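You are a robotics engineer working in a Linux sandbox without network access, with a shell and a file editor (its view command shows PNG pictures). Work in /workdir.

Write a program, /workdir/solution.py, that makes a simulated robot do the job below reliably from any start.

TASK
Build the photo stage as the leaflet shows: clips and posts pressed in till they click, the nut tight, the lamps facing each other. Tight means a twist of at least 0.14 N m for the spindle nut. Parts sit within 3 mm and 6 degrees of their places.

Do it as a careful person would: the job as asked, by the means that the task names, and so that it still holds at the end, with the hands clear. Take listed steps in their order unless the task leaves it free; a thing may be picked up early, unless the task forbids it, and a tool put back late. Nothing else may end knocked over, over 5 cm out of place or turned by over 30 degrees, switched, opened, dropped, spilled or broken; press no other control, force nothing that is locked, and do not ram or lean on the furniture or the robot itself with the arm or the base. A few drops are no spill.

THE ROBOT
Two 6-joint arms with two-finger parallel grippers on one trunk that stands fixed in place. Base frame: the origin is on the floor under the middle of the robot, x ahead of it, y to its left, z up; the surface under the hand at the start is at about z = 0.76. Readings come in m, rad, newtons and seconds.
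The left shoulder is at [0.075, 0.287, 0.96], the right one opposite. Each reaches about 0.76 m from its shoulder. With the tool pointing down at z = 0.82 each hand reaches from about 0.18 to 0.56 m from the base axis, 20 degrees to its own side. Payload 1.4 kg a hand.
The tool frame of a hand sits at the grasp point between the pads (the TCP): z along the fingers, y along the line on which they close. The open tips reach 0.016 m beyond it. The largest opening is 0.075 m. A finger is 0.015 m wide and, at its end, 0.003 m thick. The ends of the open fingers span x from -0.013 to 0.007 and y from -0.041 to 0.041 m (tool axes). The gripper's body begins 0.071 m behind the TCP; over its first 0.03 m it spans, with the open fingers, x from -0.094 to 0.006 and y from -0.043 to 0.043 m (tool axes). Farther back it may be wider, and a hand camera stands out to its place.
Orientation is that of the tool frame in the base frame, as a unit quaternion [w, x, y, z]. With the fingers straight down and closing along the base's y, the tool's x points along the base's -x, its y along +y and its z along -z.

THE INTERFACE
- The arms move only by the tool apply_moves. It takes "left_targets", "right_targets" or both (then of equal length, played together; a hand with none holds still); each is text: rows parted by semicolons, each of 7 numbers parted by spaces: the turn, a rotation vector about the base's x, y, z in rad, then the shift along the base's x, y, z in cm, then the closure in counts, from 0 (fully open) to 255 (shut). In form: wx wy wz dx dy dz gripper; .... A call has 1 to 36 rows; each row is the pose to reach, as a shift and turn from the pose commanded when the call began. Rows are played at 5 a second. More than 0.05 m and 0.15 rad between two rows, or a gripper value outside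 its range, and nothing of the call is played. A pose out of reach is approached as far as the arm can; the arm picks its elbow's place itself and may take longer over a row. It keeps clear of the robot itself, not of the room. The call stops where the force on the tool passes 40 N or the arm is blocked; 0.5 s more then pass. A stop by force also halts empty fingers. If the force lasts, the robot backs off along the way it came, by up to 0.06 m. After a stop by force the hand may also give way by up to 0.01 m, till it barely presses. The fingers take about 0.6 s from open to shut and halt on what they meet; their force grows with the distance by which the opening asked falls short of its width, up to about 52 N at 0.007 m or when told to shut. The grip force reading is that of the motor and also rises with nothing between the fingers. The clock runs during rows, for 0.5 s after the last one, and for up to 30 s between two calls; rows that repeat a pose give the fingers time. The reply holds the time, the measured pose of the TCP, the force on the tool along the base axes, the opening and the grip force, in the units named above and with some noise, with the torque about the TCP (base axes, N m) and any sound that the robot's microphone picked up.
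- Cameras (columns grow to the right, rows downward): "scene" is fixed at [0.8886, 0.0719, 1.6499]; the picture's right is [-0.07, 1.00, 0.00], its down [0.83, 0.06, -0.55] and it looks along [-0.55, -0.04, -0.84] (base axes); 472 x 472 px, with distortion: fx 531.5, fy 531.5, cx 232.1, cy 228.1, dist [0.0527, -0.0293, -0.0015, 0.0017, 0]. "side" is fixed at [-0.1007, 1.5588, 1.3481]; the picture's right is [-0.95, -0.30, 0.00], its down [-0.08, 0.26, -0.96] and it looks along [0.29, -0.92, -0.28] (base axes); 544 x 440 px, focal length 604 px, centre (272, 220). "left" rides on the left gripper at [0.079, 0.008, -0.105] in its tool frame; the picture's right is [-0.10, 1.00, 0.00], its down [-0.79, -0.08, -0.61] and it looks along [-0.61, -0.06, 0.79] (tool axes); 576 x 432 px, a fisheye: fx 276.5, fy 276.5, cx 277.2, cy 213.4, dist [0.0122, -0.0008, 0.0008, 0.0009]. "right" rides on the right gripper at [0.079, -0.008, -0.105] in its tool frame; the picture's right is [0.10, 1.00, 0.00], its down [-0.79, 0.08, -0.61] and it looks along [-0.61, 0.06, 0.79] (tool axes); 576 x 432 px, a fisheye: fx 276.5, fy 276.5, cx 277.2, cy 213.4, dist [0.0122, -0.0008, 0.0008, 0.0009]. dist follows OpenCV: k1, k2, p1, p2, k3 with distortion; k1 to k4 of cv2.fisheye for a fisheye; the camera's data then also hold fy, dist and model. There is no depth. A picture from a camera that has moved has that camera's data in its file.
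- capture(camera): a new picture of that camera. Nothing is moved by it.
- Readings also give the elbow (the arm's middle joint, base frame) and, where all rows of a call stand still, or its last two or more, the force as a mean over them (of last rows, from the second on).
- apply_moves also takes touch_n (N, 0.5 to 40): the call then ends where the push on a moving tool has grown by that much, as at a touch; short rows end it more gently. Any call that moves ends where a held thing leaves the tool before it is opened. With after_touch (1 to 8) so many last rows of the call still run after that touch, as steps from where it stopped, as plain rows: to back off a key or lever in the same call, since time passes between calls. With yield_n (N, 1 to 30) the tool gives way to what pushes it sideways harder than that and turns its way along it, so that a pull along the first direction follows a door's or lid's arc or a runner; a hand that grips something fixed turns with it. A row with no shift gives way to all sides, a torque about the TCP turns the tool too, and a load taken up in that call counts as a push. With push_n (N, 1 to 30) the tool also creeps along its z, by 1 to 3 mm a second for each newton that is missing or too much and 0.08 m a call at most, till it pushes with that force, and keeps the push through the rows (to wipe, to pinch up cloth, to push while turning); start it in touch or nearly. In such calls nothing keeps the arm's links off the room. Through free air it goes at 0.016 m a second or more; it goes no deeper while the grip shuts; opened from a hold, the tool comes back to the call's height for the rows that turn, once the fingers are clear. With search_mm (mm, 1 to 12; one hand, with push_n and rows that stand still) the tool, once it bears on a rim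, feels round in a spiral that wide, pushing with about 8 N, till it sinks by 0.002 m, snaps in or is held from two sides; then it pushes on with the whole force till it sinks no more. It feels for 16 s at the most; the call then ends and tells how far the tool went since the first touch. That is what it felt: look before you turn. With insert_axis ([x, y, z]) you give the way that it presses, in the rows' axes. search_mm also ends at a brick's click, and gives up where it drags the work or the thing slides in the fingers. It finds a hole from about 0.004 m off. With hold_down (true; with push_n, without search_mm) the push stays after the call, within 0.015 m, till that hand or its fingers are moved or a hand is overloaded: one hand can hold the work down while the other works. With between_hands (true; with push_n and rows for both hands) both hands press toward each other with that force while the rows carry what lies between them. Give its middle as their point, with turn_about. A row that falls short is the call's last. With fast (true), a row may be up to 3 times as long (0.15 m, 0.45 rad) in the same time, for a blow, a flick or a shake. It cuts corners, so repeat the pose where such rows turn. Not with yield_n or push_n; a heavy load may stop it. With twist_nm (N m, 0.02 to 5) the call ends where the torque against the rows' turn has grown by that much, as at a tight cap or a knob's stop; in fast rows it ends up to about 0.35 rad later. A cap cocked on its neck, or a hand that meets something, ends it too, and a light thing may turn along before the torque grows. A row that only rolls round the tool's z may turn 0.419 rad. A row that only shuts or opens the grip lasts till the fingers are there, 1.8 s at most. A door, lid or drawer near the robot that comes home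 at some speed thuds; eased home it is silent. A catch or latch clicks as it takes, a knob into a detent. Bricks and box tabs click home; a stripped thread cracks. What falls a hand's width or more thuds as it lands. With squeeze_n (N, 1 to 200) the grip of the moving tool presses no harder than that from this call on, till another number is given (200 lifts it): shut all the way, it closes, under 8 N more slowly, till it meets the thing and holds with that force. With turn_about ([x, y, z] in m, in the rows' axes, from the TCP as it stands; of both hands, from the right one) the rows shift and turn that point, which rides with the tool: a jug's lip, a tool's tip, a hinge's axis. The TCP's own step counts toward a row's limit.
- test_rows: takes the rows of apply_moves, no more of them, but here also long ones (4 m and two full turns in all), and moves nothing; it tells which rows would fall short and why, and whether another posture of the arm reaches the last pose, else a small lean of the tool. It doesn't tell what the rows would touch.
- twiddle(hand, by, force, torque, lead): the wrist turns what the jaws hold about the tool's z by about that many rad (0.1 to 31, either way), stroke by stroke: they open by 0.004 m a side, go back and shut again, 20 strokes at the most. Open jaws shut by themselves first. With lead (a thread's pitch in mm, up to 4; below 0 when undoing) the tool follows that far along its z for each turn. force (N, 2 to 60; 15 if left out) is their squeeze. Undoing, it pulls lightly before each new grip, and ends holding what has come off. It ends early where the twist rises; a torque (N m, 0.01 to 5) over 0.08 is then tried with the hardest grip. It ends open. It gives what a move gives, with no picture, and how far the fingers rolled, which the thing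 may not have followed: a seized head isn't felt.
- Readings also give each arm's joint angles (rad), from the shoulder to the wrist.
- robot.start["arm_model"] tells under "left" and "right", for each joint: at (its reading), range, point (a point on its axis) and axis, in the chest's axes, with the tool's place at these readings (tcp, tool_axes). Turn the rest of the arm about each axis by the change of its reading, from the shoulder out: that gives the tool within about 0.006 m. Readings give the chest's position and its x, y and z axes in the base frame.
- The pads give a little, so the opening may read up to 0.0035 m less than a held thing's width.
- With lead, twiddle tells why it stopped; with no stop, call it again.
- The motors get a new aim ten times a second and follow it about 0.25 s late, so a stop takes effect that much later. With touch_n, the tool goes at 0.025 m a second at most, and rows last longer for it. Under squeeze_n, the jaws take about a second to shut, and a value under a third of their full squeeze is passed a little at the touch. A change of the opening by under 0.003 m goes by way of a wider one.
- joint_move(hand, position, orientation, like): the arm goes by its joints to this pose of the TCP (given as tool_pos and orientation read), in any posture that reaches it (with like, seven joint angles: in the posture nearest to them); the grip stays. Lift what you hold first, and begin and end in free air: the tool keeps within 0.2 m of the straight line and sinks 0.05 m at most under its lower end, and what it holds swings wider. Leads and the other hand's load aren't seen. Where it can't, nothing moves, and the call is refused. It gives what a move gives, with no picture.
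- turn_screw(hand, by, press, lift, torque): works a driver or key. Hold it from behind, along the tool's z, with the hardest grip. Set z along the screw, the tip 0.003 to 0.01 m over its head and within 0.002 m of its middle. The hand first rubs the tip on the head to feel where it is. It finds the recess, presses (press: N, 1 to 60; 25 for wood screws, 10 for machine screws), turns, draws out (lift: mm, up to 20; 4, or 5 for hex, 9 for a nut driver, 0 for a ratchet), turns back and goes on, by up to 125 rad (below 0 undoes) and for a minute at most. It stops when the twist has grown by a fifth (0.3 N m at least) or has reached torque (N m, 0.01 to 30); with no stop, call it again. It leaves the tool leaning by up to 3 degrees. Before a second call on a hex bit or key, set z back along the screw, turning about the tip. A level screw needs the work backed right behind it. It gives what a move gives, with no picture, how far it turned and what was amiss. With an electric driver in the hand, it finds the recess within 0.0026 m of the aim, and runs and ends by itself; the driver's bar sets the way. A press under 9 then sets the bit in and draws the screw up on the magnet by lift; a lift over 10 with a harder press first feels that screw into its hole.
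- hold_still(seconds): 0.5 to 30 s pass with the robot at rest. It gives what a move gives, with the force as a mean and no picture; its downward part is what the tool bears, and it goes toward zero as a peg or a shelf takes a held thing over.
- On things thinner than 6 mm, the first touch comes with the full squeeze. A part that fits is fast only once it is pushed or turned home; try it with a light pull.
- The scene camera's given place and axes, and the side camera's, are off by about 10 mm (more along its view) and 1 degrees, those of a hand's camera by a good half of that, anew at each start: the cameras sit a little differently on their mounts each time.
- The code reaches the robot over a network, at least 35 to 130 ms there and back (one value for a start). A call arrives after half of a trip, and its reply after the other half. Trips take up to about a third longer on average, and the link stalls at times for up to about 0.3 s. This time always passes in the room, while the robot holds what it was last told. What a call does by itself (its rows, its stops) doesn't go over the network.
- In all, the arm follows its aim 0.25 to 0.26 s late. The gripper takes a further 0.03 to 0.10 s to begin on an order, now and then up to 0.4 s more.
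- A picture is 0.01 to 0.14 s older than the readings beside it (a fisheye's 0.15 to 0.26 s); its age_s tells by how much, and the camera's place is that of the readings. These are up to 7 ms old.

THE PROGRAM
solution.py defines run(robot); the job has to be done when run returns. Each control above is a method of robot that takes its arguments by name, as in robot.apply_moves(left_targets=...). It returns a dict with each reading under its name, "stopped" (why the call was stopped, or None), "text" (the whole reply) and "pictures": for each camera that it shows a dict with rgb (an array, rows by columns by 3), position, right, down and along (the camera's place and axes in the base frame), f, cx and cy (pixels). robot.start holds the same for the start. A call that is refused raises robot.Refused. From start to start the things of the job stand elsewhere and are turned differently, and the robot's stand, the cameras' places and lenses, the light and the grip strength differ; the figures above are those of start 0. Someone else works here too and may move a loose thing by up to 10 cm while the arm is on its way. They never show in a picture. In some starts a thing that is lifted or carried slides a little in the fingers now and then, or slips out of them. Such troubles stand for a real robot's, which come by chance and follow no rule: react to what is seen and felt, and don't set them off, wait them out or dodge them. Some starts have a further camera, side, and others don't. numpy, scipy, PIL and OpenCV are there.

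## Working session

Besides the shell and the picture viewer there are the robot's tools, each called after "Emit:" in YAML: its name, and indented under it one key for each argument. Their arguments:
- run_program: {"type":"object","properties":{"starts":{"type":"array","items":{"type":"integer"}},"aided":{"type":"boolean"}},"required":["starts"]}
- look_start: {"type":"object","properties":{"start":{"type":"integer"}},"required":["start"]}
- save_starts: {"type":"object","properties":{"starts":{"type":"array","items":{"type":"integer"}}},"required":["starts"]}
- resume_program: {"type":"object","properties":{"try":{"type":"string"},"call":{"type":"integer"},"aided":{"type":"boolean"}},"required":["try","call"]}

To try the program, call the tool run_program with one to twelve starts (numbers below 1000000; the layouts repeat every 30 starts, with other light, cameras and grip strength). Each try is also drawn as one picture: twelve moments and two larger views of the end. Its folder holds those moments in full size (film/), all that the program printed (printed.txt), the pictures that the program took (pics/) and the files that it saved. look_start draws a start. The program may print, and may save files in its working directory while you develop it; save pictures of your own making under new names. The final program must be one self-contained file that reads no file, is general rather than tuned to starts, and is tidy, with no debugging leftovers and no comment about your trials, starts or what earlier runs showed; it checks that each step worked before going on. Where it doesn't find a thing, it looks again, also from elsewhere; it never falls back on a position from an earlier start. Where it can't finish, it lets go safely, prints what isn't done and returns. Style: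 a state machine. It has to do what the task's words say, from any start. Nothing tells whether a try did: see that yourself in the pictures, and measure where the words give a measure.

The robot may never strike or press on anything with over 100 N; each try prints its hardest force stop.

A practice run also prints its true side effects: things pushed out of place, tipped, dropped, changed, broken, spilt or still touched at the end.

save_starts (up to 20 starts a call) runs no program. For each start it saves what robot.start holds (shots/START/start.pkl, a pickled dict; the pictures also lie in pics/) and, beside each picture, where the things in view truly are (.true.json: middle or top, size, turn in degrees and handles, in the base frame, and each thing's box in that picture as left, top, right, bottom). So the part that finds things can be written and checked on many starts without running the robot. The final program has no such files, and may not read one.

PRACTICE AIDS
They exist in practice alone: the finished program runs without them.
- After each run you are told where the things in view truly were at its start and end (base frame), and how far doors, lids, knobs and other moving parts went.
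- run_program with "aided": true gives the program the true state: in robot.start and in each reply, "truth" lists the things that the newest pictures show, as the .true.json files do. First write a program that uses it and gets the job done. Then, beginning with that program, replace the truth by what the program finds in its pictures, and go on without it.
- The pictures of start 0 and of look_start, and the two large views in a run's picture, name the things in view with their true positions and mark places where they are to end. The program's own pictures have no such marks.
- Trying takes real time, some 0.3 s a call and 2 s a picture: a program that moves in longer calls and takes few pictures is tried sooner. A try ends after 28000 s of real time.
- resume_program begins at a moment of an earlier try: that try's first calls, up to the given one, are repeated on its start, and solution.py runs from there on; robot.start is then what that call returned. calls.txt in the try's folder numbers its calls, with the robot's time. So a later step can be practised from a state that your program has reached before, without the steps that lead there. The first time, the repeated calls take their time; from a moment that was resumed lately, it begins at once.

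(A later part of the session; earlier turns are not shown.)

```bash
cd /workdir && cat src/find.py src/ground.py src/room.py src/seats.py
```

```text
# ---------------------------------------------------------------- finding things in pictures

def socket_spots(view):
    """Pixels of dark holes within bright, colourless rims, the clearest first."""
    grey = view.img.min(2)
    spots = []
    for size in (7, 13, 25):
        shut = cv2.morphologyEx(grey, cv2.MORPH_CLOSE, cv2.getStructuringElement(cv2.MORPH_ELLIPSE, (size, size)))
        opened = cv2.morphologyEx(shut, cv2.MORPH_OPEN, np.ones((2 * size + 5, 2 * size + 5), np.uint8))
        holes = ((shut - grey > 0.4 * shut) & (shut > 1.25 * opened + 12)).astype(np.uint8)
        n, labels, stats, centres = cv2.connectedComponentsWithStats(holes)
        for i in range(1, n):
            x, y, w, h, area = stats[i]
            if area < max(4, 0.5 * w * h) or max(w, h) > 2.2 * size or not view.inside(centres[i], 6):
                continue
            a = np.linspace(0, 2 * np.pi, 16, endpoint=False)
            ring = np.c_[np.cos(a) * (w + 1), np.sin(a) * (h + 1)] / 2
            cuts = view.sample(centres[i] + np.linspace(0.9, 3.2, 14)[:, None, None] * ring, grey)
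            rim, ground = cuts[:9].max(0), cuts[7:].min(0)
            clear = np.percentile((rim - np.maximum(ground, grey[labels == i].min())) / (rim + 10), 20)
            if clear > 0.15:
                spots.append((clear, centres[i]))
    kept = []
    for _, uv in sorted(spots, key=lambda spot: -spot[0]):
        if all(np.linalg.norm(uv - other) > 6 for other in kept):
            kept.append(uv)
    return np.array(kept[:14]).reshape(-1, 2)


def base_guesses(view, cam):
    """Poses of the base at which three or four of its sockets lie on spots, the best first."""
    uv = socket_spots(view)
    uv = uv[(view.bearing(uv) @ cam[2, :3]) < -0.2]
    at = view.on_level(uv, BASE_TOP, cam)[:, :2] @ [1, 1j]
    marks = np.array(POST_SOCKETS + CLIP_SOCKETS) @ [0.001, 0.001j]
    guesses = {}
    for i, j in itertools.permutations(range(len(at)), 2):
        for a, b in itertools.combinations(range(4), 2):
            turn = (at[j] - at[i]) / (marks[b] - marks[a])
            miss = np.abs(at[i] + turn * (marks[:, None] - marks[a]) - at)
            hit, nearest = miss.min(1) < 0.02, miss.argmin(1)
            if abs(np.log(abs(turn))) < 0.25 and hit.sum() >= 3:
                centre = at[i] - turn * marks[a]
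                T = pose(rz(np.angle(turn)), [centre.real, centre.imag, BASE_TOP])
                guesses[tuple(np.where(hit, nearest, -1))] = T
    ranked = []
    for pairs, T0 in guesses.items():
        pairs, T = np.array(pairs), T0
        P, goal = np.c_[marks.real, marks.imag, np.zeros(4)][pairs >= 0], uv[pairs[pairs >= 0]]
        prior = np.linalg.inv(spread(3, 20, 50, 20))
        for _ in range(5):
            now = view.project(apply(T, P), cam).ravel()
            J = np.array([view.project(apply(nudged(T, e), P), cam).ravel() - now for e in np.eye(6) * 1e-5]).T / 1e-5
            T = nudged(T, np.linalg.solve(J.T @ J + prior, J.T @ (goal.ravel() - now) - prior @ offset(T, T0)))
        cost = ((view.project(apply(T, P), cam) - goal) ** 2).sum() + offset(T, T0) @ prior @ offset(T, T0)
        ranked.append((cost - 10 * len(P), T))
    return [T for _, T in sorted(ranked, key=lambda guess: guess[0])[:4]]


# ---------------------------------------------------------------- searching the table in many pictures at once

CELL = 0.0025
WHOLE_TABLE = ((0.16, -0.66), (0.84, 0.72))
CAMERA_DOUBT = spread(0.3, 0.3, 1.0, 1.0)


def uncovered(view):
    """Where a hand's picture is not covered by its own gripper."""
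    uv = np.stack(np.meshgrid(np.arange(2, view.w, 4), np.arange(2, view.h, 4)), -1)
    rays = view.bearing(uv.reshape(-1, 2)) @ view.cam[:3, :3].T
    free = np.isinf(cast(view.hands, view.cam[:3, 3], rays)[0]).reshape(uv.shape[:2])
    free &= view.inside(uv) & (uv[..., 1] < 0.69 * view.h)
    return cv2.resize(cv2.erode(free.astype(np.float32), np.ones((5, 5))), (view.w, view.h))


def worth(view, points):
    """Pixels of points, and how much a picture tells of them: the more, the nearer and steeper it sees them."""
    uv, ray = view.project(points, view.cam), view.cam[:3, 3] - points
    far = np.linalg.norm(ray, axis=-1)
    return uv, view.sample(uv, view.free) * view.inside(uv) * np.clip(ray[..., 2] / far - 0.35, 0, 1) / (far / 0.3) ** 2


def floor_at(bodies, xy):
    """The height of what lies under some places."""
    eye = np.array([0.45, 0.0, 100.0])
    rays = unit(np.c_[xy.reshape(-1, 2), np.full(xy.size // 2, BOARD)] - eye)
    return np.maximum(eye[2] + cast(bodies, eye, rays)[0] * rays[:, 2], TABLE).reshape(xy.shape[:-1])


class Ground:
    """Pictures laid over a grid of places, at some height over the bodies that bear things."""

    def __init__(self, views, area, bodies=()):
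        self.views = views
        self.xy = np.stack(np.meshgrid(*(np.arange(a, b, CELL) for a, b in zip(*area)), indexing='ij'), -1)
        self.floor = floor_at(bodies, self.xy)

    def mean(self, z, read):
        total = weights = 0
        for view in self.views:
            uv, weight = worth(view, np.dstack([self.xy, self.floor + z]))
            total, weights = total + weight * read(view, uv), weights + weight
        return total / (weights + 0.03)

    def tinted(self, paint, z):
        return self.mean(z, lambda view, uv: view.sample(uv, tint(view, paint))).astype(np.float32)

    def edges(self, z):
        """The mean edge at each place, as a complex number of twice its direction."""
        def read(view, uv):
            grey = cv2.GaussianBlur(np.log(view.sample(uv).mean(2) + 15), (0, 0), 0.7)
            g = cv2.Sobel(grey, -1, 0, 1) / 8 + 1j * cv2.Sobel(grey, -1, 1, 0) / 8
            return g * g / (np.abs(g) * (np.abs(g) + 0.03) + 1e-9)
        return self.mean(z, read)

    @staticmethod
    def stencil(radius):
        k = np.arange(-int(radius / CELL) - 1, int(radius / CELL) + 2) * CELL
        return np.stack(np.meshgrid(k, k, indexing='ij'), -1)

    @staticmethod
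    def cover(field, inner, outer):
        kernel = inner / inner.sum() - outer / outer.sum()
        return cv2.filter2D(field, -1, kernel.astype(np.float32), borderType=cv2.BORDER_CONSTANT)

    def spots(self, paint, z, hole, radius):
        """How much each place is the middle of a patch of some colour."""
        r = np.linalg.norm(self.stencil(1.3 * radius + 0.01), axis=-1)
        outer = (r > 1.3 * radius) & (r < 1.3 * radius + 0.01) | (r < 0.7 * hole)
        return self.cover(self.tinted(paint, z), (r >= hole) & (r < 0.9 * radius), outer)[None], [0.0]

    def oblongs(self, z, half):
        """How much each place is, in each turn, the middle of an oblong of edges; its weakest sides count most."""
        field, at = self.edges(z), self.stencil(np.hypot(*half) + 0.004)
        yaws, scores = np.arange(0, np.pi, np.pi / 18), []
        for yaw in yaws:
            local = at @ rz(yaw)[:2, :2]
            along = (field * np.exp(-2j * yaw)).real.astype(np.float32)
            sides = []
            for k, s in itertools.product((0, 1), (-1, 1)):
                side = np.exp(-0.5 * ((local[..., k] - s * half[k]) / 0.002) ** 2) * (np.abs(local[..., 1 - k]) < half[1 - k])
                sides.append((1 - 2 * k) * cv2.filter2D(along, -1, (side / side.sum()).astype(np.float32)))
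            scores.append(np.tensordot([0.4, 0.3, 0.2, 0.1], np.sort(sides, axis=0), 1))
        r = np.linalg.norm(at, axis=-1) < min(half)
        return np.array(scores) * cv2.filter2D(self.tinted('grey', z), -1, r / r.sum()) ** 2, yaws

    def racks(self):
        """How much each place is, in each turn, the middle of the board, going by its wooden racks."""
        field, at = self.tinted('wood', 0.019), self.stencil(0.36)
        yaws, scores = np.arange(-np.pi, np.pi, np.pi / 60), []
        for yaw in yaws:
            depth = np.min([(np.abs(at @ rz(yaw)[:2, :2] - s.middle[:2]) - np.ptp(s.corners, axis=0)[:2] / 2).max(-1)
                            for s in KINDS['board'].solids[1:4]], axis=0)
            scores.append(self.cover(field, depth < 0, (depth > 0.006) & (depth < 0.02)))
        return np.array(scores), yaws

    def peaks(self, votes, count, apart, taken=()):
        """The best places and turns, away from each other and from the (point, radius) that are taken."""
        scores, yaws = votes
        best, found = scores.max(0) * (self.floor < BASE_TOP + 0.04), []
        for point, radius in taken:
            best[np.linalg.norm(self.xy - point[:2], axis=-1) < radius] = 0
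        while len(found) < count and best.max() > max(0.06, 0.4 * found[0][2] if found else 0):
            k = np.unravel_index(best.argmax(), best.shape)
            found.append((np.r_[self.xy[k], self.floor[k]], yaws[scores[:, k[0], k[1]].argmax()], best[k]))
            best[np.linalg.norm(self.xy - self.xy[k], axis=-1) < apart] = 0
        return found


class Guess:
    """A pose that a thing may have, fitted to one picture after another; an unusual pose bears a handicap."""

    def __init__(self, kind, T, cov, handicap=0.0):
        self.kind, self.T, self.cov, self.handicap, self.scores = kind, T, cov, handicap, []

    def test(self, view, others, learn=True):
        match = fit(view, view.cam, self.kind.solids, self.T, learn * self.cov + CAMERA_DOUBT, view.hands + others)
        self.scores.append(match.score)
        if learn and match.quality > 0.4:
            damp = np.linalg.inv(np.eye(6) + match.info @ CAMERA_DOUBT)
            self.cov = np.linalg.inv(np.linalg.inv(self.cov) + damp @ match.info)
            self.T = nudged(self.T, self.cov @ damp @ match.pull)

    @property
    def score(self):
        return np.mean(self.scores) - self.handicap


def best_views(views, point, others, count):
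    """Pictures that show a point well and from different sides."""
    ways = [unit(view.cam[:3, 3] - point) for view in views]
    worths = np.array([worth(view, point + 0.012 * np.r_[np.eye(3), -np.eye(3)])[1].mean() for view in views])
    for i, view in enumerate(views):
        hit = cast(others, view.cam[:3, 3], -ways[i][None])[0][0]
        worths[i] *= hit > np.linalg.norm(view.cam[:3, 3] - point) - 0.02
    chosen = []
    while len(chosen) < count and worths.max() > 0.02:
        k = worths.argmax()
        chosen.append(views[k])
        worths *= np.minimum(np.linalg.norm(np.array(ways) - ways[k], axis=1) / 0.5, 1)
    return chosen


def likeliest(guesses, views, others):
    """Sifts guesses picture by picture, and scores the last ones afresh."""
    for view in views:
        for guess in guesses:
            guess.test(view, others)
        guesses = sorted(guesses, key=lambda guess: -guess.score)[:max(3, len(guesses) // 2)]
    for guess in guesses[:4]:
        guess.scores = []
        for view in views:
            guess.test(view, others, False)
    return max(guesses[:4], key=lambda guess: guess.score)


# ---------------------------------------------------------------- keeping clear

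STAND = [box('black', (-90, 158), (-450, 450), (790, 860))] + [Disc('black', 48, 860, 1000, (60, y)) for y in (-300, 300)]
RAISE = np.array([0, -1.0, 0, 1.0, 0, 0])


@functools.lru_cache(None)
def hand_balls(hand, width):
    """Balls (x, y, z, radius) that fill a hand, in its tool frame; the width is in mm."""
    balls = []
    for z in (16, 12, 8, 3, -3, -10, -18, -27, -37, -48, -60, -70):
        back, thick = max(-6 - (16 - z) * 0.885, -80), np.interp(z, (-70, -44, -14, 16), (27, 21, 8.5, 2.8))
        for x in np.linspace(back, 6.3, int((6.3 - back) / (6 + (16 - z) / 11)) + 1):
            balls += [(x, s * (width / 2 + y), z, 0) for s in (-1, 1) for y in (0, thick)]
    balls += [(x, y, -80, 11) for x in np.linspace(-85, -3, 6) for y in np.linspace(-37, 37, 6)]
    balls += [(-44, 0, z, 33) for z in (-110, -138, -166)] + [(x, 0, -116, 10) for x in range(-5, 75, 15)]
    balls.append((86, 8 * SIDE[hand], -114, 22))
    return np.array(balls) / 1000


def moved(T, balls):
    return np.c_[apply(T, balls[:, :3]), balls[:, 3]]


def balls_gap(A, B):
    return (cdist(A[:, :3], B[:, :3]) - A[:, 3:] - B[:, 3]).min()


def arm_balls(hand, q):
    """Balls along the wrist and the forearm, then five along the upper arm."""
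    P, axes, _ = chain(hand, q)
    links = [[P[4] + 0.04 * axes[4], (P[3] + P[4]) / 2], np.linspace(P[3], P[2], 6)[:-1], np.linspace(P[2], P[1], 6)[:-1]]
    return np.c_[np.concatenate(links), np.full(12, 0.036)]


class Room:
    """What one hand has to keep clear of, as things stand now; "but" leaves things out."""

    def __init__(self, world, hand, but=(), other=True):
        self.world, self.hand = world, hand
        bodies = [(STAND, np.eye(4))]
        bodies += [(t.solids, world.pose(t)) for t in world.things if t.found and t.parent != hand and t not in but]
        self.solids = [(s, inv(T)) for solids, T in bodies for s in solids if s.thick]
        self.middles = np.array([apply(inv(T), s.middle) for s, T in self.solids])
        self.sizes = np.array([s.size for s, _ in self.solids])
        self.load = [np.pad(apply(t.T, t.kind.skin), ((0, 0), (0, 1))) for t in world.things
                     if t.found and t.parent == hand and t not in but]
        self.other = None
        if other:
            mate = world.arms[OTHER[hand]]
            self.other = self.balls(mate.hand, mate.q, world.tool(mate.hand), mate.width)

    def balls(self, hand, q, T, width, load=()):
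        return np.concatenate([moved(T, b) for b in [hand_balls(hand, round(width * 1000))] + list(load)]
                              + [arm_balls(hand, q)])

    def clearance(self, q, width, T=None, far=0.03):
        """The least gap between the hand with its load and anything else, up to far."""
        T = self.world.rough_tool(self.hand, q) if T is None else T
        balls = self.balls(self.hand, q, T, width, self.load)
        P, r = balls[:-5, :3], balls[:-5, 3]
        least = min(far, (P[:, 2] - r).min() - TABLE, balls_gap(balls[:-12], balls[-5:]))
        near = cdist(self.middles, P) - r - self.sizes[:, None] < least
        for i in np.flatnonzero(near.any(1)):
            solid, into = self.solids[i]
            least = min(least, (solid.depth(apply(into, P[near[i]])) - r[near[i]]).min())
        if self.other is not None and balls_gap(balls[::4], self.other[::4]) < 0.1:
            least = min(least, balls_gap(balls, self.other) - 0.003)
        return least

    def passable(self, a, b, width, margin):
        n = int(np.abs((b - a) * [0.6, 0.6, 0.5, 0.3, 0.25, 0.15]).sum() / 0.02) + 2
        order = sorted(range(1, n), key=lambda i: -(i & -i))
        return all(self.clearance(a + (b - a) * i / n, width) >= margin for i in order)

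    def route(self, a, b, width):
        """Corners of a free way between two sets of joint angles, or None."""
        margin = min(0.02, 0.8 * self.clearance(a, width), 0.8 * self.clearance(b, width))
        margin = margin if margin > 0 else 1.3 * margin - 0.001

        def free(p, q):
            return leeway(q) > -0.03 and self.clearance(q, width) >= margin and self.passable(p, q, width, margin)

        if free(a, b):
            return [a, b]
        trees = [[[q]] + [[q, q + i * RAISE] for i in (0.15, 0.35, 0.6) if free(q, q + i * RAISE)] for q in (a, b)]
        for first, last in sorted(itertools.product(*trees), key=lambda ends: ends[1][-1][3] + ends[0][-1][3]):
            if free(first[-1], last[-1]):
                return first + last[::-1]
        rng = np.random.default_rng(0)
        for i in range(500):
            tree, others = trees[i % 2], trees[1 - i % 2]
            branch = tree[rng.integers(len(tree))]
            q = branch[-1] + rng.choice([0.1, 0.2, 0.4]) * (rng.normal(0, 1, 6) + 0.4 * RAISE)
            if leeway(q) > 0.03 and free(branch[-1], q):
                tree.append(branch + [q])
                other = min(others, key=lambda way: np.abs(way[-1] - q)[:5].sum())
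                if free(q, other[-1]):
                    way = (tree[-1] + other[::-1])[::1 - 2 * (i % 2)]
                    for k in range(len(way) - 2, 0, -1):
                        if free(way[k - 1], way[k + 1]):
                            del way[k]
                    return way
        return None


def viewpoints(world, hand, target, near, far, rng, count, leans=(-0.5, 0.7), aside=0.2):
    """Joint angles and tool poses from which a hand's camera has a point in the free part of its picture."""
    out = np.arctan2(*(target - shoulder(hand))[1::-1])
    for _ in range(count):
        R = tool_pose((0, 0, 0), out + rng.uniform(-1.8, 1.8), rng.uniform(*leans))[:3, :3] @ rx(rng.uniform(-0.4, 0.4))
        ray = R @ unit([-rng.uniform(0.12, 0.36), rng.uniform(-aside, aside), 1])
        T = pose(R, target - ray * rng.uniform(near, far) - R @ MOUNTS[hand][:3, 3])
        q = world.joints_for(hand, T, False)
        if leeway(q) > 0.08:
            yield q, T


# ---------------------------------------------------------------- the job, as the leaflet shows it

class Step:
    """A part and its seat: the step whose part carries it (else the base), its pose there (mm, degrees),
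    how far it slides in, from how high over that it is lined up, how it is made fast, and what is to be seen beside it."""

    def __init__(self, title, name, host, point, yaw, entry, hover=14, fix=None, marks=()):
        self.title, self.name, self.host, self.fix, self.marks = title, name, host, fix, marks
        self.seat = self.turned = pose(rz(np.radians(yaw)), np.array(point) / 1000)
        self.entry, self.hover, self.rise = entry / 1000, hover / 1000, (entry + hover + 10) / 1000
        self.thing, self.done, self.troubles, self.moves = None, False, 0, 0


def leaflet_steps():
    ring = Step('bearing ring', 'ring', None, SPINDLE + (0,), 0, 36.6)
    platter = Step('platter', 'platter', None, SPINDLE + (10,), 0, 26.6)
    nut = Step('spindle nut', 'nut', None, SPINDLE + (27,), 0, 9.6, fix='screw', marks=[platter])
    plinth = Step('plinth', 'plinth', None, SPINDLE + (15,), 0, 12, 24, marks=[platter])
    clips = [Step(side + ' clip', 'clip', None, at + (-11,), 90, 11, fix='click') for side, at in zip(HANDS, CLIP_SOCKETS)]
    posts = [Step(side + ' post', 'post', None, at + (-13,), 0, 13, fix='click') for side, at in zip(HANDS, POST_SOCKETS)]
    lamps = [Step(side + ' lamp', 'lamp', post, (0, 0, 73.3), -90 * SIDE[side], 11.7, marks=[post])
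             for side, post in zip(HANDS, posts)]
    filters = [Step(name + ' filter', name, lamp, (13.6, 0, 2.9), 0, 33.1, marks=[lamp])
               for name, lamp in zip(('orange', 'blue'), lamps)]
    backdrop = Step('backdrop', 'backdrop', None, (CLIP_SOCKETS[0][0], 0, 5.8), 90, 17.2, marks=clips)
    return [ring, platter, nut, plinth] + clips + posts + lamps + filters + [backdrop]
```

```bash
cd /workdir && cat src/plan.py src/body.py
```

```text
# ---------------------------------------------------------------- choosing grasps

SIDE_GAP = 0.007
LIFT = 0.045
Option = collections.namedtuple('Option', 'cost hand grasp pose')
Plan = collections.namedtuple('Plan', 'take way then')


class Grasp:
    """A pose of the tool on a part, the point between the pads, and the part's width there.
    A flat grasp reaches down to what the part lies on; a rough one only serves to shift it."""

    def __init__(self, T, point, width, cost=0.0, flat=False, rough=False):
        self.T, self.point, self.width, self.cost, self.flat, self.rough = T, point, width, cost, flat, rough
        self.opening = min(OPENING, width + 2 * SIDE_GAP - 0.004 * rough)

    def turned(self, turn):
        return Grasp(turn @ self.T, apply(turn, self.point), self.width, self.cost, self.flat, self.rough)


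def hand_gap(hand, T, width, P):
    """How far some points are from a hand at the pose T."""
    P = apply(inv(T), P)
    return min(s.depth(P).min() for s in finger_solids(round(width * 1000)))


def hand_points(hand, T, width):
    balls = hand_balls(hand, round(width * 1000))
    return apply(T, balls[balls[:, 3] == 0, :3])


@functools.lru_cache(None)
def grasps_of(name):
    kind, grasps = KINDS[name], []
    for hold in kind.holds:
        frame = {'x': rz(np.pi / 2), 'y': np.eye(3), 'z': rx(np.pi / 2)}[hold.axis]
        flips = (0, np.pi) if len(kind.turns) == 1 or hold.axis == 'z' else (0,)
        for lean, flip in itertools.product(np.radians(np.arange(-180, 180, 6) + 2), flips):
            R = frame @ rz(flip) @ ry(-lean) @ DOWN
            T = pose(R, hold.point - hold.depth * R[:, 2])
            if hold.floor is not None:
                if abs(lean) > 0.85:
                    continue
                T[2, 3] += hold.floor - apply(T, [(-0.006, 0, 0.016), (0.0063, 0, 0.016)])[:, 2].min()
            P = hand_points('left', T, hold.width + 0.002)
            palm = finger_solids(0)[2].depth(apply(inv(T), kind.skin)).min()
            if palm > 0.01 and min(s.depth(P).min() for s in kind.solids if s.thick) > 0:
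                grasps.append(Grasp(T, apply(T, hold.depth * UP), hold.width, hold.cost, hold.floor is not None))
    return grasps


def rough_grasps(kind, P):
    """Grasps from all sides on a part that lies at P, whichever way its faces look."""
    points, grasps = apply(P, kind.skin), []
    middle, low, top = apply(P, kind.middle), points[:, 2].min(), points[:, 2].max()
    for heading in np.radians(np.arange(0, 360, 8)):
        across = rz(heading)[:, 1]
        reach = (points - middle) @ across
        skew = np.arccos(np.abs(across @ P[:3, :3]).max())
        for lean, sunk in itertools.product(np.radians([-20, 0, 15, 27, 35, 39, 43, 47, 51]), (0.017, 0.011, 0.007)):
            point = np.r_[(middle + across * (reach.max() + reach.min()) / 2)[:2], max(top - sunk, low + 0.003) + 0.002]
            grasps.append(Grasp(inv(P) @ backed(tool_pose(point, heading, lean), 0.012), apply(inv(P), point),
                                np.ptp(reach), 2 * skew + 60 * (0.017 - sunk), rough=True))
    return grasps


def pokes_of(kind):
    """Poses in which the fingertips press on a part's top: shut, or one on each side of a clip's slot."""
    pokes, top = [], kind.skin[:, 2].max() * UP
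    frames = [(np.eye(3), 0.0)] if kind.round else [(np.eye(3), 0.011), (rz(np.pi / 2), 0.0)]
    for (frame, width), lean in itertools.product(frames, np.radians(np.arange(-16, 50, 6))):
        R = frame @ ry(-lean) @ DOWN
        tip = np.array([np.clip(-R[2, 0] / 0.17, -1, 1) * 0.006, 0, 0.016])
        pokes.append(Grasp(pose(R, top - R @ tip), top, width))
    return pokes


def hands_gap(giver, A, a, taker, B, b):
    """The gap between two hands with these poses and openings."""
    if balls_gap(*(moved(T, balls[balls[:, 3] > 0]) for T, balls in
                   ((A, hand_balls(giver, 0)), (B, hand_balls(taker, 0))))) < 0.006:
        return 0.0
    return min(hand_gap(giver, A, a, hand_points(taker, B, b)), hand_gap(taker, B, b, hand_points(giver, A, a)))


def backed(T, d):
    return T @ pose(None, -d * UP)


class Planner:
    """Finds how to bring a thing to a pose: straight, by way of the board, or from hand to hand.
    A whim above zero shakes up the costs, so that other grasps get their turn."""

    def __init__(self, world, thing, board, whim=0):
        self.world, self.thing, self.board, self.kind = world, thing, board, thing.kind
        self.whim, self.chance = min(0.4 * whim, 1.0), np.random.default_rng(whim)
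        self.rooms = {hand: Room(world, hand, but=[thing], other=False) for hand in HANDS}
        self.held = thing.parent in HANDS
        self.stances = {}

    def effort(self, hand, grasp, P, rise, slack):
        T = P @ grasp.T
        if T[2, 2] > 0.2:
            return np.inf
        least = leeway(self.world.joints_for(hand, T, False))
        if least >= slack:
            least = min(least, 0.03 + leeway(self.world.joints_for(hand, shifted(T, rise * UP), False)))
        return np.inf if least < slack else 4 * max(0, 0.25 - least) + (1 + T[2, 2])

    def squeeze(self, hand, grasp, P, rise, need):
        """A cost for how little room an open hand has on its way down to a grasp."""
        least = 0.008
        for h in (0.0025, 0.02, rise):
            T = shifted(P @ grasp.T, h * UP)
            gap_here = self.rooms[hand].clearance(self.world.joints_for(hand, T, False), grasp.opening, T, 0.008)
            if gap_here < need:
                return np.inf
            least = min(least, gap_here + 0.004 * (grasp.flat and h < 0.01))
        return 100 * (0.008 - least)

    def best(self, hand, grasp, goals, rise, bound=np.inf, easy=False):
        """The cheapest of some (cost, pose) goals for one grasp, or None."""
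        slack, need = (0.0, 0.0005) if easy else (0.03, 0.002)
        found = None
        efforts = [(cost + self.effort(hand, grasp, P, rise, slack), i) for i, (cost, P) in enumerate(goals)]
        for cost, i in sorted(efforts):
            if cost >= bound:
                break
            cost += self.squeeze(hand, grasp, goals[i][1], rise, need)
            if cost < bound:
                bound, found = cost, Option(cost, hand, grasp, goals[i][1])
        return found

    def options(self, goals, rise, grasps=None):
        """All grasps that serve at one of the goals, the cheapest first."""
        found = [self.best(hand, grasp, goals, rise) for hand in HANDS for grasp in grasps or grasps_of(self.thing.name)]
        found = [o._replace(cost=o.cost + o.grasp.cost + self.whim * self.chance.uniform(0, 2)) for o in found if o]
        return sorted(found, key=lambda o: o.cost)

    def alike(self, P, cost=0.0):
        return [(cost, P @ turn) for turn in self.kind.turns]

    def straight(self, starts, goals, rise, suits=None):
        """The cheapest pair of a start and one of the goals with the same grasp, or None."""
        bound, found = np.inf, None
        for start in starts:
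            if start.cost >= bound:
                continue
            some = goals if suits is None else [goal for goal in goals if suits(start, goal[1])]
            end = self.best(start.hand, start.grasp, some, rise, bound - start.cost, self.held)
            if end:
                bound, found = start.cost + end.cost, (start, end)
        return found

    def spots(self, count=5):
        """Free places on the board, within reach of both hands where that can be."""
        B, size = self.world.pose(self.board), self.kind.size
        room = self.rooms['left']
        places = apply(B, [(x, y, 0) for x in np.arange(-0.135, 0.14, 0.015) for y in np.arange(-0.29, 0.3, 0.015)])
        inside = (np.abs(apply(inv(B), places)[:, :2]) < np.array([0.155, 0.315]) - size).all(1)
        free = np.min([s.depth(apply(into, places + 0.005 * UP)) for s, into in room.solids
                       if s is not self.board.solids[0]], axis=0) - size
        far = np.max([np.abs(np.linalg.norm((places - shoulder(h))[:, :2], axis=1) - 0.36) for h in HANDS], axis=0)
        costs = np.where(inside & (free > 0.008), 6 * far + 25 * np.maximum(0.04 - free, 0), np.inf)
        chosen = []
        for i in np.argsort(costs):
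            if costs[i] < np.inf and len(chosen) < count and all(np.linalg.norm(places[i] - p) > 0.05 for p in chosen):
                chosen.append(places[i])
        return chosen

    def layings(self, rest):
        """Poses in which the thing could be put down in one way of lying."""
        upright = abs(rest[2, 2]) > 0.9
        yaws = np.arange(0, 2 * np.pi / (len(self.kind.turns) if upright else 1) - 0.01, np.pi / 9)
        return [pose(rz(yaw), spot) @ rest for spot in self.spots() for yaw in yaws]

    def stops(self, rest, ends):
        """Where the thing could be put down so that one of the ending grasps can take it from there."""
        goals = []
        for P in self.layings(rest):
            bound = np.inf
            for end in ends[:30]:
                again = self.best(end.hand, end.grasp, self.alike(P), LIFT, bound - end.cost)
                bound = end.cost + again.cost if again else bound
            goals += self.alike(P, bound) if bound < np.inf else []
        return goals

    def handy(self, rest):
        """Places to put the thing down at where no end is in sight yet, with costs left to chance."""
        rng = np.random.default_rng(int(1e6 * abs(self.world.pose(self.thing)[0, 3])))
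        return [goal for P in self.layings(rest) for goal in self.alike(P, rng.uniform(0, 2) - rest[2, 2])]

    def meeting(self, start, taker, grasp):
        """Where in the air the thing could be while both hands hold it."""
        giver, world = start.hand, self.world
        if giver not in self.stances:
            rng, self.stances[giver] = np.random.default_rng(0), []
            for _ in range(2500):
                T = tool_pose(rng.uniform((0.3, -0.1, 0.95), (0.48, 0.1, 1.1)),
                              -SIDE[giver] * rng.uniform(-0.6, 2.2), rng.uniform(-0.3, 1.9))
                T[:3, :3] = T[:3, :3] @ rz(rng.uniform(-1.8, 1.8))
                qs = [world.joints_for(giver, backed(T, d), False) for d in (0, 0.04)]
                if min(map(leeway, qs)) > 0.12:
                    self.stances[giver].append((min(map(leeway, qs)), qs[0], T))
        found, across = [], inv(start.grasp.T) @ grasp.T
        for least, q, T in self.stances[giver]:
            other = world.joints_for(taker, T @ across, False)
            if leeway(other) > 0.1:
                least = min(least, leeway(other), leeway(world.joints_for(taker, backed(T @ across, 0.05), False)))
                found += [(min(least, 0.35) - 0.3 * T[2, 3], len(found), q, T, other)] if least > 0.1 else []
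        for _, _, q, T, other in sorted(found, reverse=True)[:25]:
            room, P = self.rooms[giver], T @ inv(start.grasp.T)
            mine, theirs = room.balls(giver, q, T, 0.02), room.balls(taker, other, T @ across, 0.02)
            if (min(balls_gap(mine[-12:], theirs), balls_gap(theirs[-12:], mine)) > 0.02
                    and apply(P, self.kind.skin)[:, 2].min() > 0.92 and room.clearance(q, 0.02, T) > 0.025
                    and self.rooms[taker].clearance(other, 0.02, T @ across) > 0.025):
                return P
        return None

    def through_air(self, starts, ends):
        need = 0.002 if self.held else 0.004
        pairs = []
        for start, turn in itertools.product(starts, self.kind.turns[::2 if self.kind.round else 1]):
            for end in ends:
                along = start.grasp.T[:3, 2] @ turn[:3, :3] @ end.grasp.T[:3, 2]
                if end.hand != start.hand and along < 0.35:
                    pairs.append((start.cost + end.cost + max(along, -0.4), len(pairs), start, end, turn))
        searches = 0
        for _, _, start, end, turn in sorted(pairs)[:6000]:
            a, b = start.grasp, end.grasp.turned(turn)
            if all(hands_gap(start.hand, backed(a.T, da), wa, end.hand, backed(b.T, db), wb) > need for da, wa, db, wb in
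                   ((0, a.width, 0, b.opening), (0, a.opening, 0, b.width), (0, a.width, 0.012, b.opening),
                    (0.012, a.opening, 0, b.width))):
                P, searches = self.meeting(start, end.hand, b), searches + 1
                if P is not None:
                    return start, Option(end.cost, end.hand, b, P)
                if searches > 120:
                    break
        return None

    def starts(self, grasp=None):
        now = self.world.pose(self.thing)
        return [Option(0.0, self.thing.parent, grasp, now)] if self.held else self.options(self.alike(now), LIFT)

    def direct(self, starts, goal, step):
        """The grasp and the turn with which the thing goes straight to its seat; a nut needs room to turn on."""
        def spins(start, P):
            return all(leeway(self.world.joints_for(start.hand, P @ pose(rz(-a)) @ start.grasp.T, False)) > 0.08
                       for a in (0.5, 1.0, 1.5))

        return self.straight([start for start in starts if not start.grasp.rough], self.alike(goal), step.rise,
                             spins if step.fix == 'screw' else None)

    def plan(self, goal, step, grasp=None):
        """The next grasp and what to do with it; grasp is the present one where the thing is held."""
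        now, starts = self.world.pose(self.thing), self.starts(grasp)
        found = self.direct(starts, goal, step)
        if found:
            return Plan(found[0], 'seat', found[1])
        ends = self.options(self.alike(goal), step.rise)
        if not ends:
            raise Trouble('the place of the %s is out of reach' % step.title)
        rests = sorted(self.kind.rests, key=lambda rest: (rest[2, 2] < 0.9, -rest[2, :3] @ now[2, :3]))[:2]
        stops = functools.lru_cache(None)(lambda i: self.stops(rests[i], ends))
        for i in range(len(rests)):
            found = starts and self.straight(starts, stops(i), LIFT)
            if found:
                return Plan(found[0], 'board', found[1])
        if rests and not self.held:
            starts = starts + self.options([(1.0, now)], LIFT, rough_grasps(self.kind, now))
        if rests and (not self.held or grasp.rough):
            lying = min((rest @ turn for rest in self.kind.rests for turn in self.kind.turns),
                        key=lambda rest: -rest[2, :3] @ now[2, :3])
            found = self.straight(starts[:20], self.stops(lying, ends) or self.handy(lying), LIFT)
            if found:
                return Plan(found[0], 'board', found[1])
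        starts = [start for start in starts if not start.grasp.rough]
        found = self.through_air(starts, ends)
        if found:
            return Plan(found[0], 'air', found[1])
        found = self.straight(starts[:12], [goal for rest in self.kind.rests for goal in self.handy(rest)], LIFT)
        if found:
            return Plan(found[0], 'board', found[1])
        raise Trouble('no way to bring the %s to its place' % step.title)


# ---------------------------------------------------------------- moving and looking

class Lost(Trouble):
    """A part is not where it was thought to be."""


def park_pose(hand):
    return tool_pose([0.28, 0.47 * SIDE[hand], 1.05], 0.6 * SIDE[hand], 0.4)


class Body:
    """The robot with what it knows: free moves, exact moves and pictures."""

    def __init__(self, robot):
        self.robot = robot
        self.arms = {hand: Arm(robot, hand) for hand in HANDS}
        for hand in HANDS:
            self.arms[hand].mate = self.arms[OTHER[hand]]
        self.world = World(self.arms)
        self.chance = np.random.default_rng(0)

    def load(self, hand):
        return next((t for t in self.world.things if t.found and t.parent == hand), None)

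    def lost(self, thing, how):
        """Forgets a thing but for where it was last, and gives the trouble to raise."""
        self.world.put(thing, None, self.world.pose(thing), spread(30, 30, 50, 50))
        thing.found = False
        return Lost('the %s %s' % (thing.name, how))

    def check_hold(self, hand):
        if self.load(hand) and self.arms[hand].width < EMPTY:
            raise self.lost(self.load(hand), 'has left the %s hand' % hand)

    def joints_for(self, hand, T):
        q = self.world.joints_for(hand, T)
        if leeway(q) < -0.04:
            raise Trouble('out of reach of the %s hand' % hand)
        return q

    def travel(self, hand, q, width=None, but=(), polite=True):
        """Goes to joint angles by a free way, opening to a width; politely, the other hand first makes room."""
        arm, grip = self.arms[hand], None if width is None else counts(width)
        width = max(arm.width, width or 0)
        if polite:
            self.make_room(hand, [q])
        for _ in range(3):
            way = Room(self.world, hand, but).route(arm.q, q, width)
            if way is None and polite:
                self.park(OTHER[hand])
                way = Room(self.world, hand, but).route(arm.q, q, width)
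            if way is None:
                raise Trouble('no free way for the %s hand' % hand)
            goals = []
            for a, b in zip(way, way[1:]):
                n = int(np.abs((b - a) * [0.5, 0.5, 0.45, 0.25, 0.2, 0.2]).max() / 0.026) + 2
                goals += [a + (b - a) * (0.5 - 0.5 * np.cos(np.pi * (i + 1) / n)) for i in range(n)]
            done = arm.follow(goals, grip)
            self.world.age()
            self.check_hold(hand)
            if done and np.abs(arm.strain).max() < 0.02:
                return
            if done:
                arm.anchor()
            elif self.world.tool(hand)[2, 3] < 0.95:
                self.lift(hand, 0.03)
        if np.abs(arm.q - q).max() > 0.06:
            raise Trouble('the %s hand was stopped on its way' % hand)

    def travel_to(self, hand, T, width=None, but=(), polite=True):
        self.travel(hand, self.joints_for(hand, T), width, but, polite)

    def park(self, hand):
        if gap(self.world.tool(hand), park_pose(hand))[0] > 0.05:
            self.travel_to(hand, park_pose(hand), polite=False)

    def make_room(self, hand, postures):
        """Parks the other hand if it is near any of these postures."""
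        room = Room(self.world, hand)
        if any(balls_gap(room.balls(hand, q, self.world.rough_tool(hand, q), OPENING, room.load), room.other) < 0.04
               for q in postures):
            self.park(OTHER[hand])

    def glide(self, hand, T, step=0.012):
        """Moves a tool along a straight line."""
        start = self.world.tool(hand)
        far, turn = gap(start, T)
        n = int(max(far / step, turn / 0.06)) + 2
        done = self.arms[hand].follow([self.joints_for(hand, between(start, T, 0.5 - 0.5 * np.cos(np.pi * (i + 1) / n)))
                                       for i in range(n)])
        self.world.age()
        self.check_hold(hand)
        return done

    def reach(self, hand, T, within=0.0018):
        """Glides to a pose, again if need be; gives the miss that is left."""
        for _ in range(4):
            self.glide(hand, T, 0.008)
            miss = np.linalg.norm(self.miss(hand, T, (0, 0, 0.008))[3:])
            if miss < within or np.abs(self.arms[hand].strain * STIFFNESS).max() > 2.0:
                break
        return miss

    def touch_down(self, hand, T):
        """Lowers a hand to T, where it or its load is to meet what lies under it."""
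        for beyond in (0.002, 0.005):
            self.glide(hand, shifted(T, -beyond * UP), 0.006)
            if self.miss(hand, T, (0, 0, 0.012))[5] > -0.0008:
                break

    def lift(self, hand, height):
        """Raises a tool straight up, by less where the arm is too short."""
        T = self.world.tool(hand)
        for h in np.arange(height, 0.004, -0.005):
            if leeway(self.world.joints_for(hand, shifted(T, h * UP))) > -0.02:
                return self.glide(hand, shifted(T, h * UP), 0.009)
        return self.dip(hand, -height)

    def miss(self, hand, T, point):
        """The nudge that would take a tool to the pose T, about a point that rides with it."""
        return offset(T @ pose(None, point), self.world.tool(hand) @ pose(None, point))

    def slopes(self, hand, point, q=None):
        q = (self.arms[hand].q if q is None else q) + self.world.errors[hand][OFFSETS]
        return jacobian(hand, q, apply(forward(hand, q), point))

    def foresee(self, hand, T, point):
        """The miss and the slopes that there will be once the shoulder has dipped a point to its height in T."""
        world, q = self.world, self.arms[hand].q.copy()
        start = inv(world.rough_tool(hand, q)) @ world.tool(hand) @ pose(None, point)
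        for _ in range(3):
            e, J = offset(T @ pose(None, point), world.rough_tool(hand, q) @ start), self.slopes(hand, point, q)
            q[1] += e[5] / J[5, 1]
        return e, J

    def line_up(self, hand, T, point, within, turn_matters=True):
        """Sets the other joints so that a dip of the shoulder brings the tool to T; gives the miss that is left."""
        arm = self.arms[hand]
        weights = 1 / np.array([0.025, 0.025, 0.012 if turn_matters else 0.2, within, within, within])
        arm.ease()
        for attempt in range(10):
            e, J = self.foresee(hand, T, point)
            if np.linalg.norm(e * weights) < 1.1 + 0.08 * attempt or attempt == 9:
                break
            choices = []
            for joints in itertools.product((0, 1), (1,), (0, 1), (0, 1), (0, 1), (0, 1)):
                k, dq = np.flatnonzero(joints), np.zeros(6)
                dq[k] = np.linalg.lstsq((J * weights[:, None])[:, k], e * weights, rcond=None)[0]
                cost = np.linalg.norm((J @ dq - e) * weights) + np.dot(joints, [0.7, 0, 1.0, 0.25, 0.15, 0.1])
                choices += [(cost, dq, np.array(joints, bool) & (np.arange(6) != 1))] if len(k) > 1 else []
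            _, dq, joints = min(choices, key=lambda choice: choice[0])
            sinks = -(J[5] * joints) @ dq
            if sinks > 0.002 and -self.miss(hand, T, point)[5] - sinks < 0.009:
                arm.dip(sinks / J[5, 1], 0.01)
            arm.swing(arm.q + dq, joints)
            self.check_hold(hand)
        self.world.age()
        return np.linalg.norm(e[3:])

    def dip(self, hand, depth, point=(0, 0, 0)):
        """Lowers a point on the shoulder's arc (or raises it, for a depth below zero)."""
        lever = -self.slopes(hand, point)[5, 1]
        done = self.arms[hand].dip(depth / lever, 0.003 / lever)
        self.check_hold(hand)
        return done

    def push(self, hand, point, force, travel=0.0, wiggle=0.0, rows=5):
        """Presses a point down with a force and along some way, while the wrist may wiggle it."""
        arm, J, T = self.arms[hand], self.slopes(hand, point), self.world.tool(hand)
        ends = [self.world.joints_for(hand, shifted(T, -d * UP)) for d in (0, max(travel, 0.001))]
        way = np.zeros(6) if ends[0] is None or ends[1] is None else (ends[1] - ends[0]) / max(travel, 0.001)
        ahead, back = arm.band(arm.q)
        goal = arm.q + np.where(way > 0, ahead, -back) * np.minimum(np.abs(way), 1) - J[5] * force / STIFFNESS
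        aims = []
        for i in range(1, rows + 1):
            phase, fade = i * np.pi / 3, min(1, i / 2, (rows - i) / 3)
            shake = wiggle * fade * np.array([0, 0, 0, 0.02 * np.cos(phase), 0.016 * np.sin(phase), 0.016 * np.cos(phase / 2)])
            aims.append(arm.aim + (goal - arm.aim) * min(1, i / 3) + way * travel * min(1, i / (rows - 1)) + shake)
        done = arm.send(aims)
        self.check_hold(hand)
        return done

    def look(self, hand):
        """A picture from a hand at rest, with where its camera and both hands were."""
        arm = self.arms[hand]
        for _ in range(4):
            before = arm.q
            arm.rest(1)
            if np.abs(arm.q - before).max() < 0.0025:
                break
        self.world.age()
        self.check_hold(hand)
        view = View(self.robot.capture(camera=hand)['pictures'][hand])
        view.hand = hand
        self.place(view)
        return view

    def place(self, view):
        view.cam, view.hands = self.world.camera(view.hand), self.world.bodies()[:2]
        view.free = uncovered(view)
```

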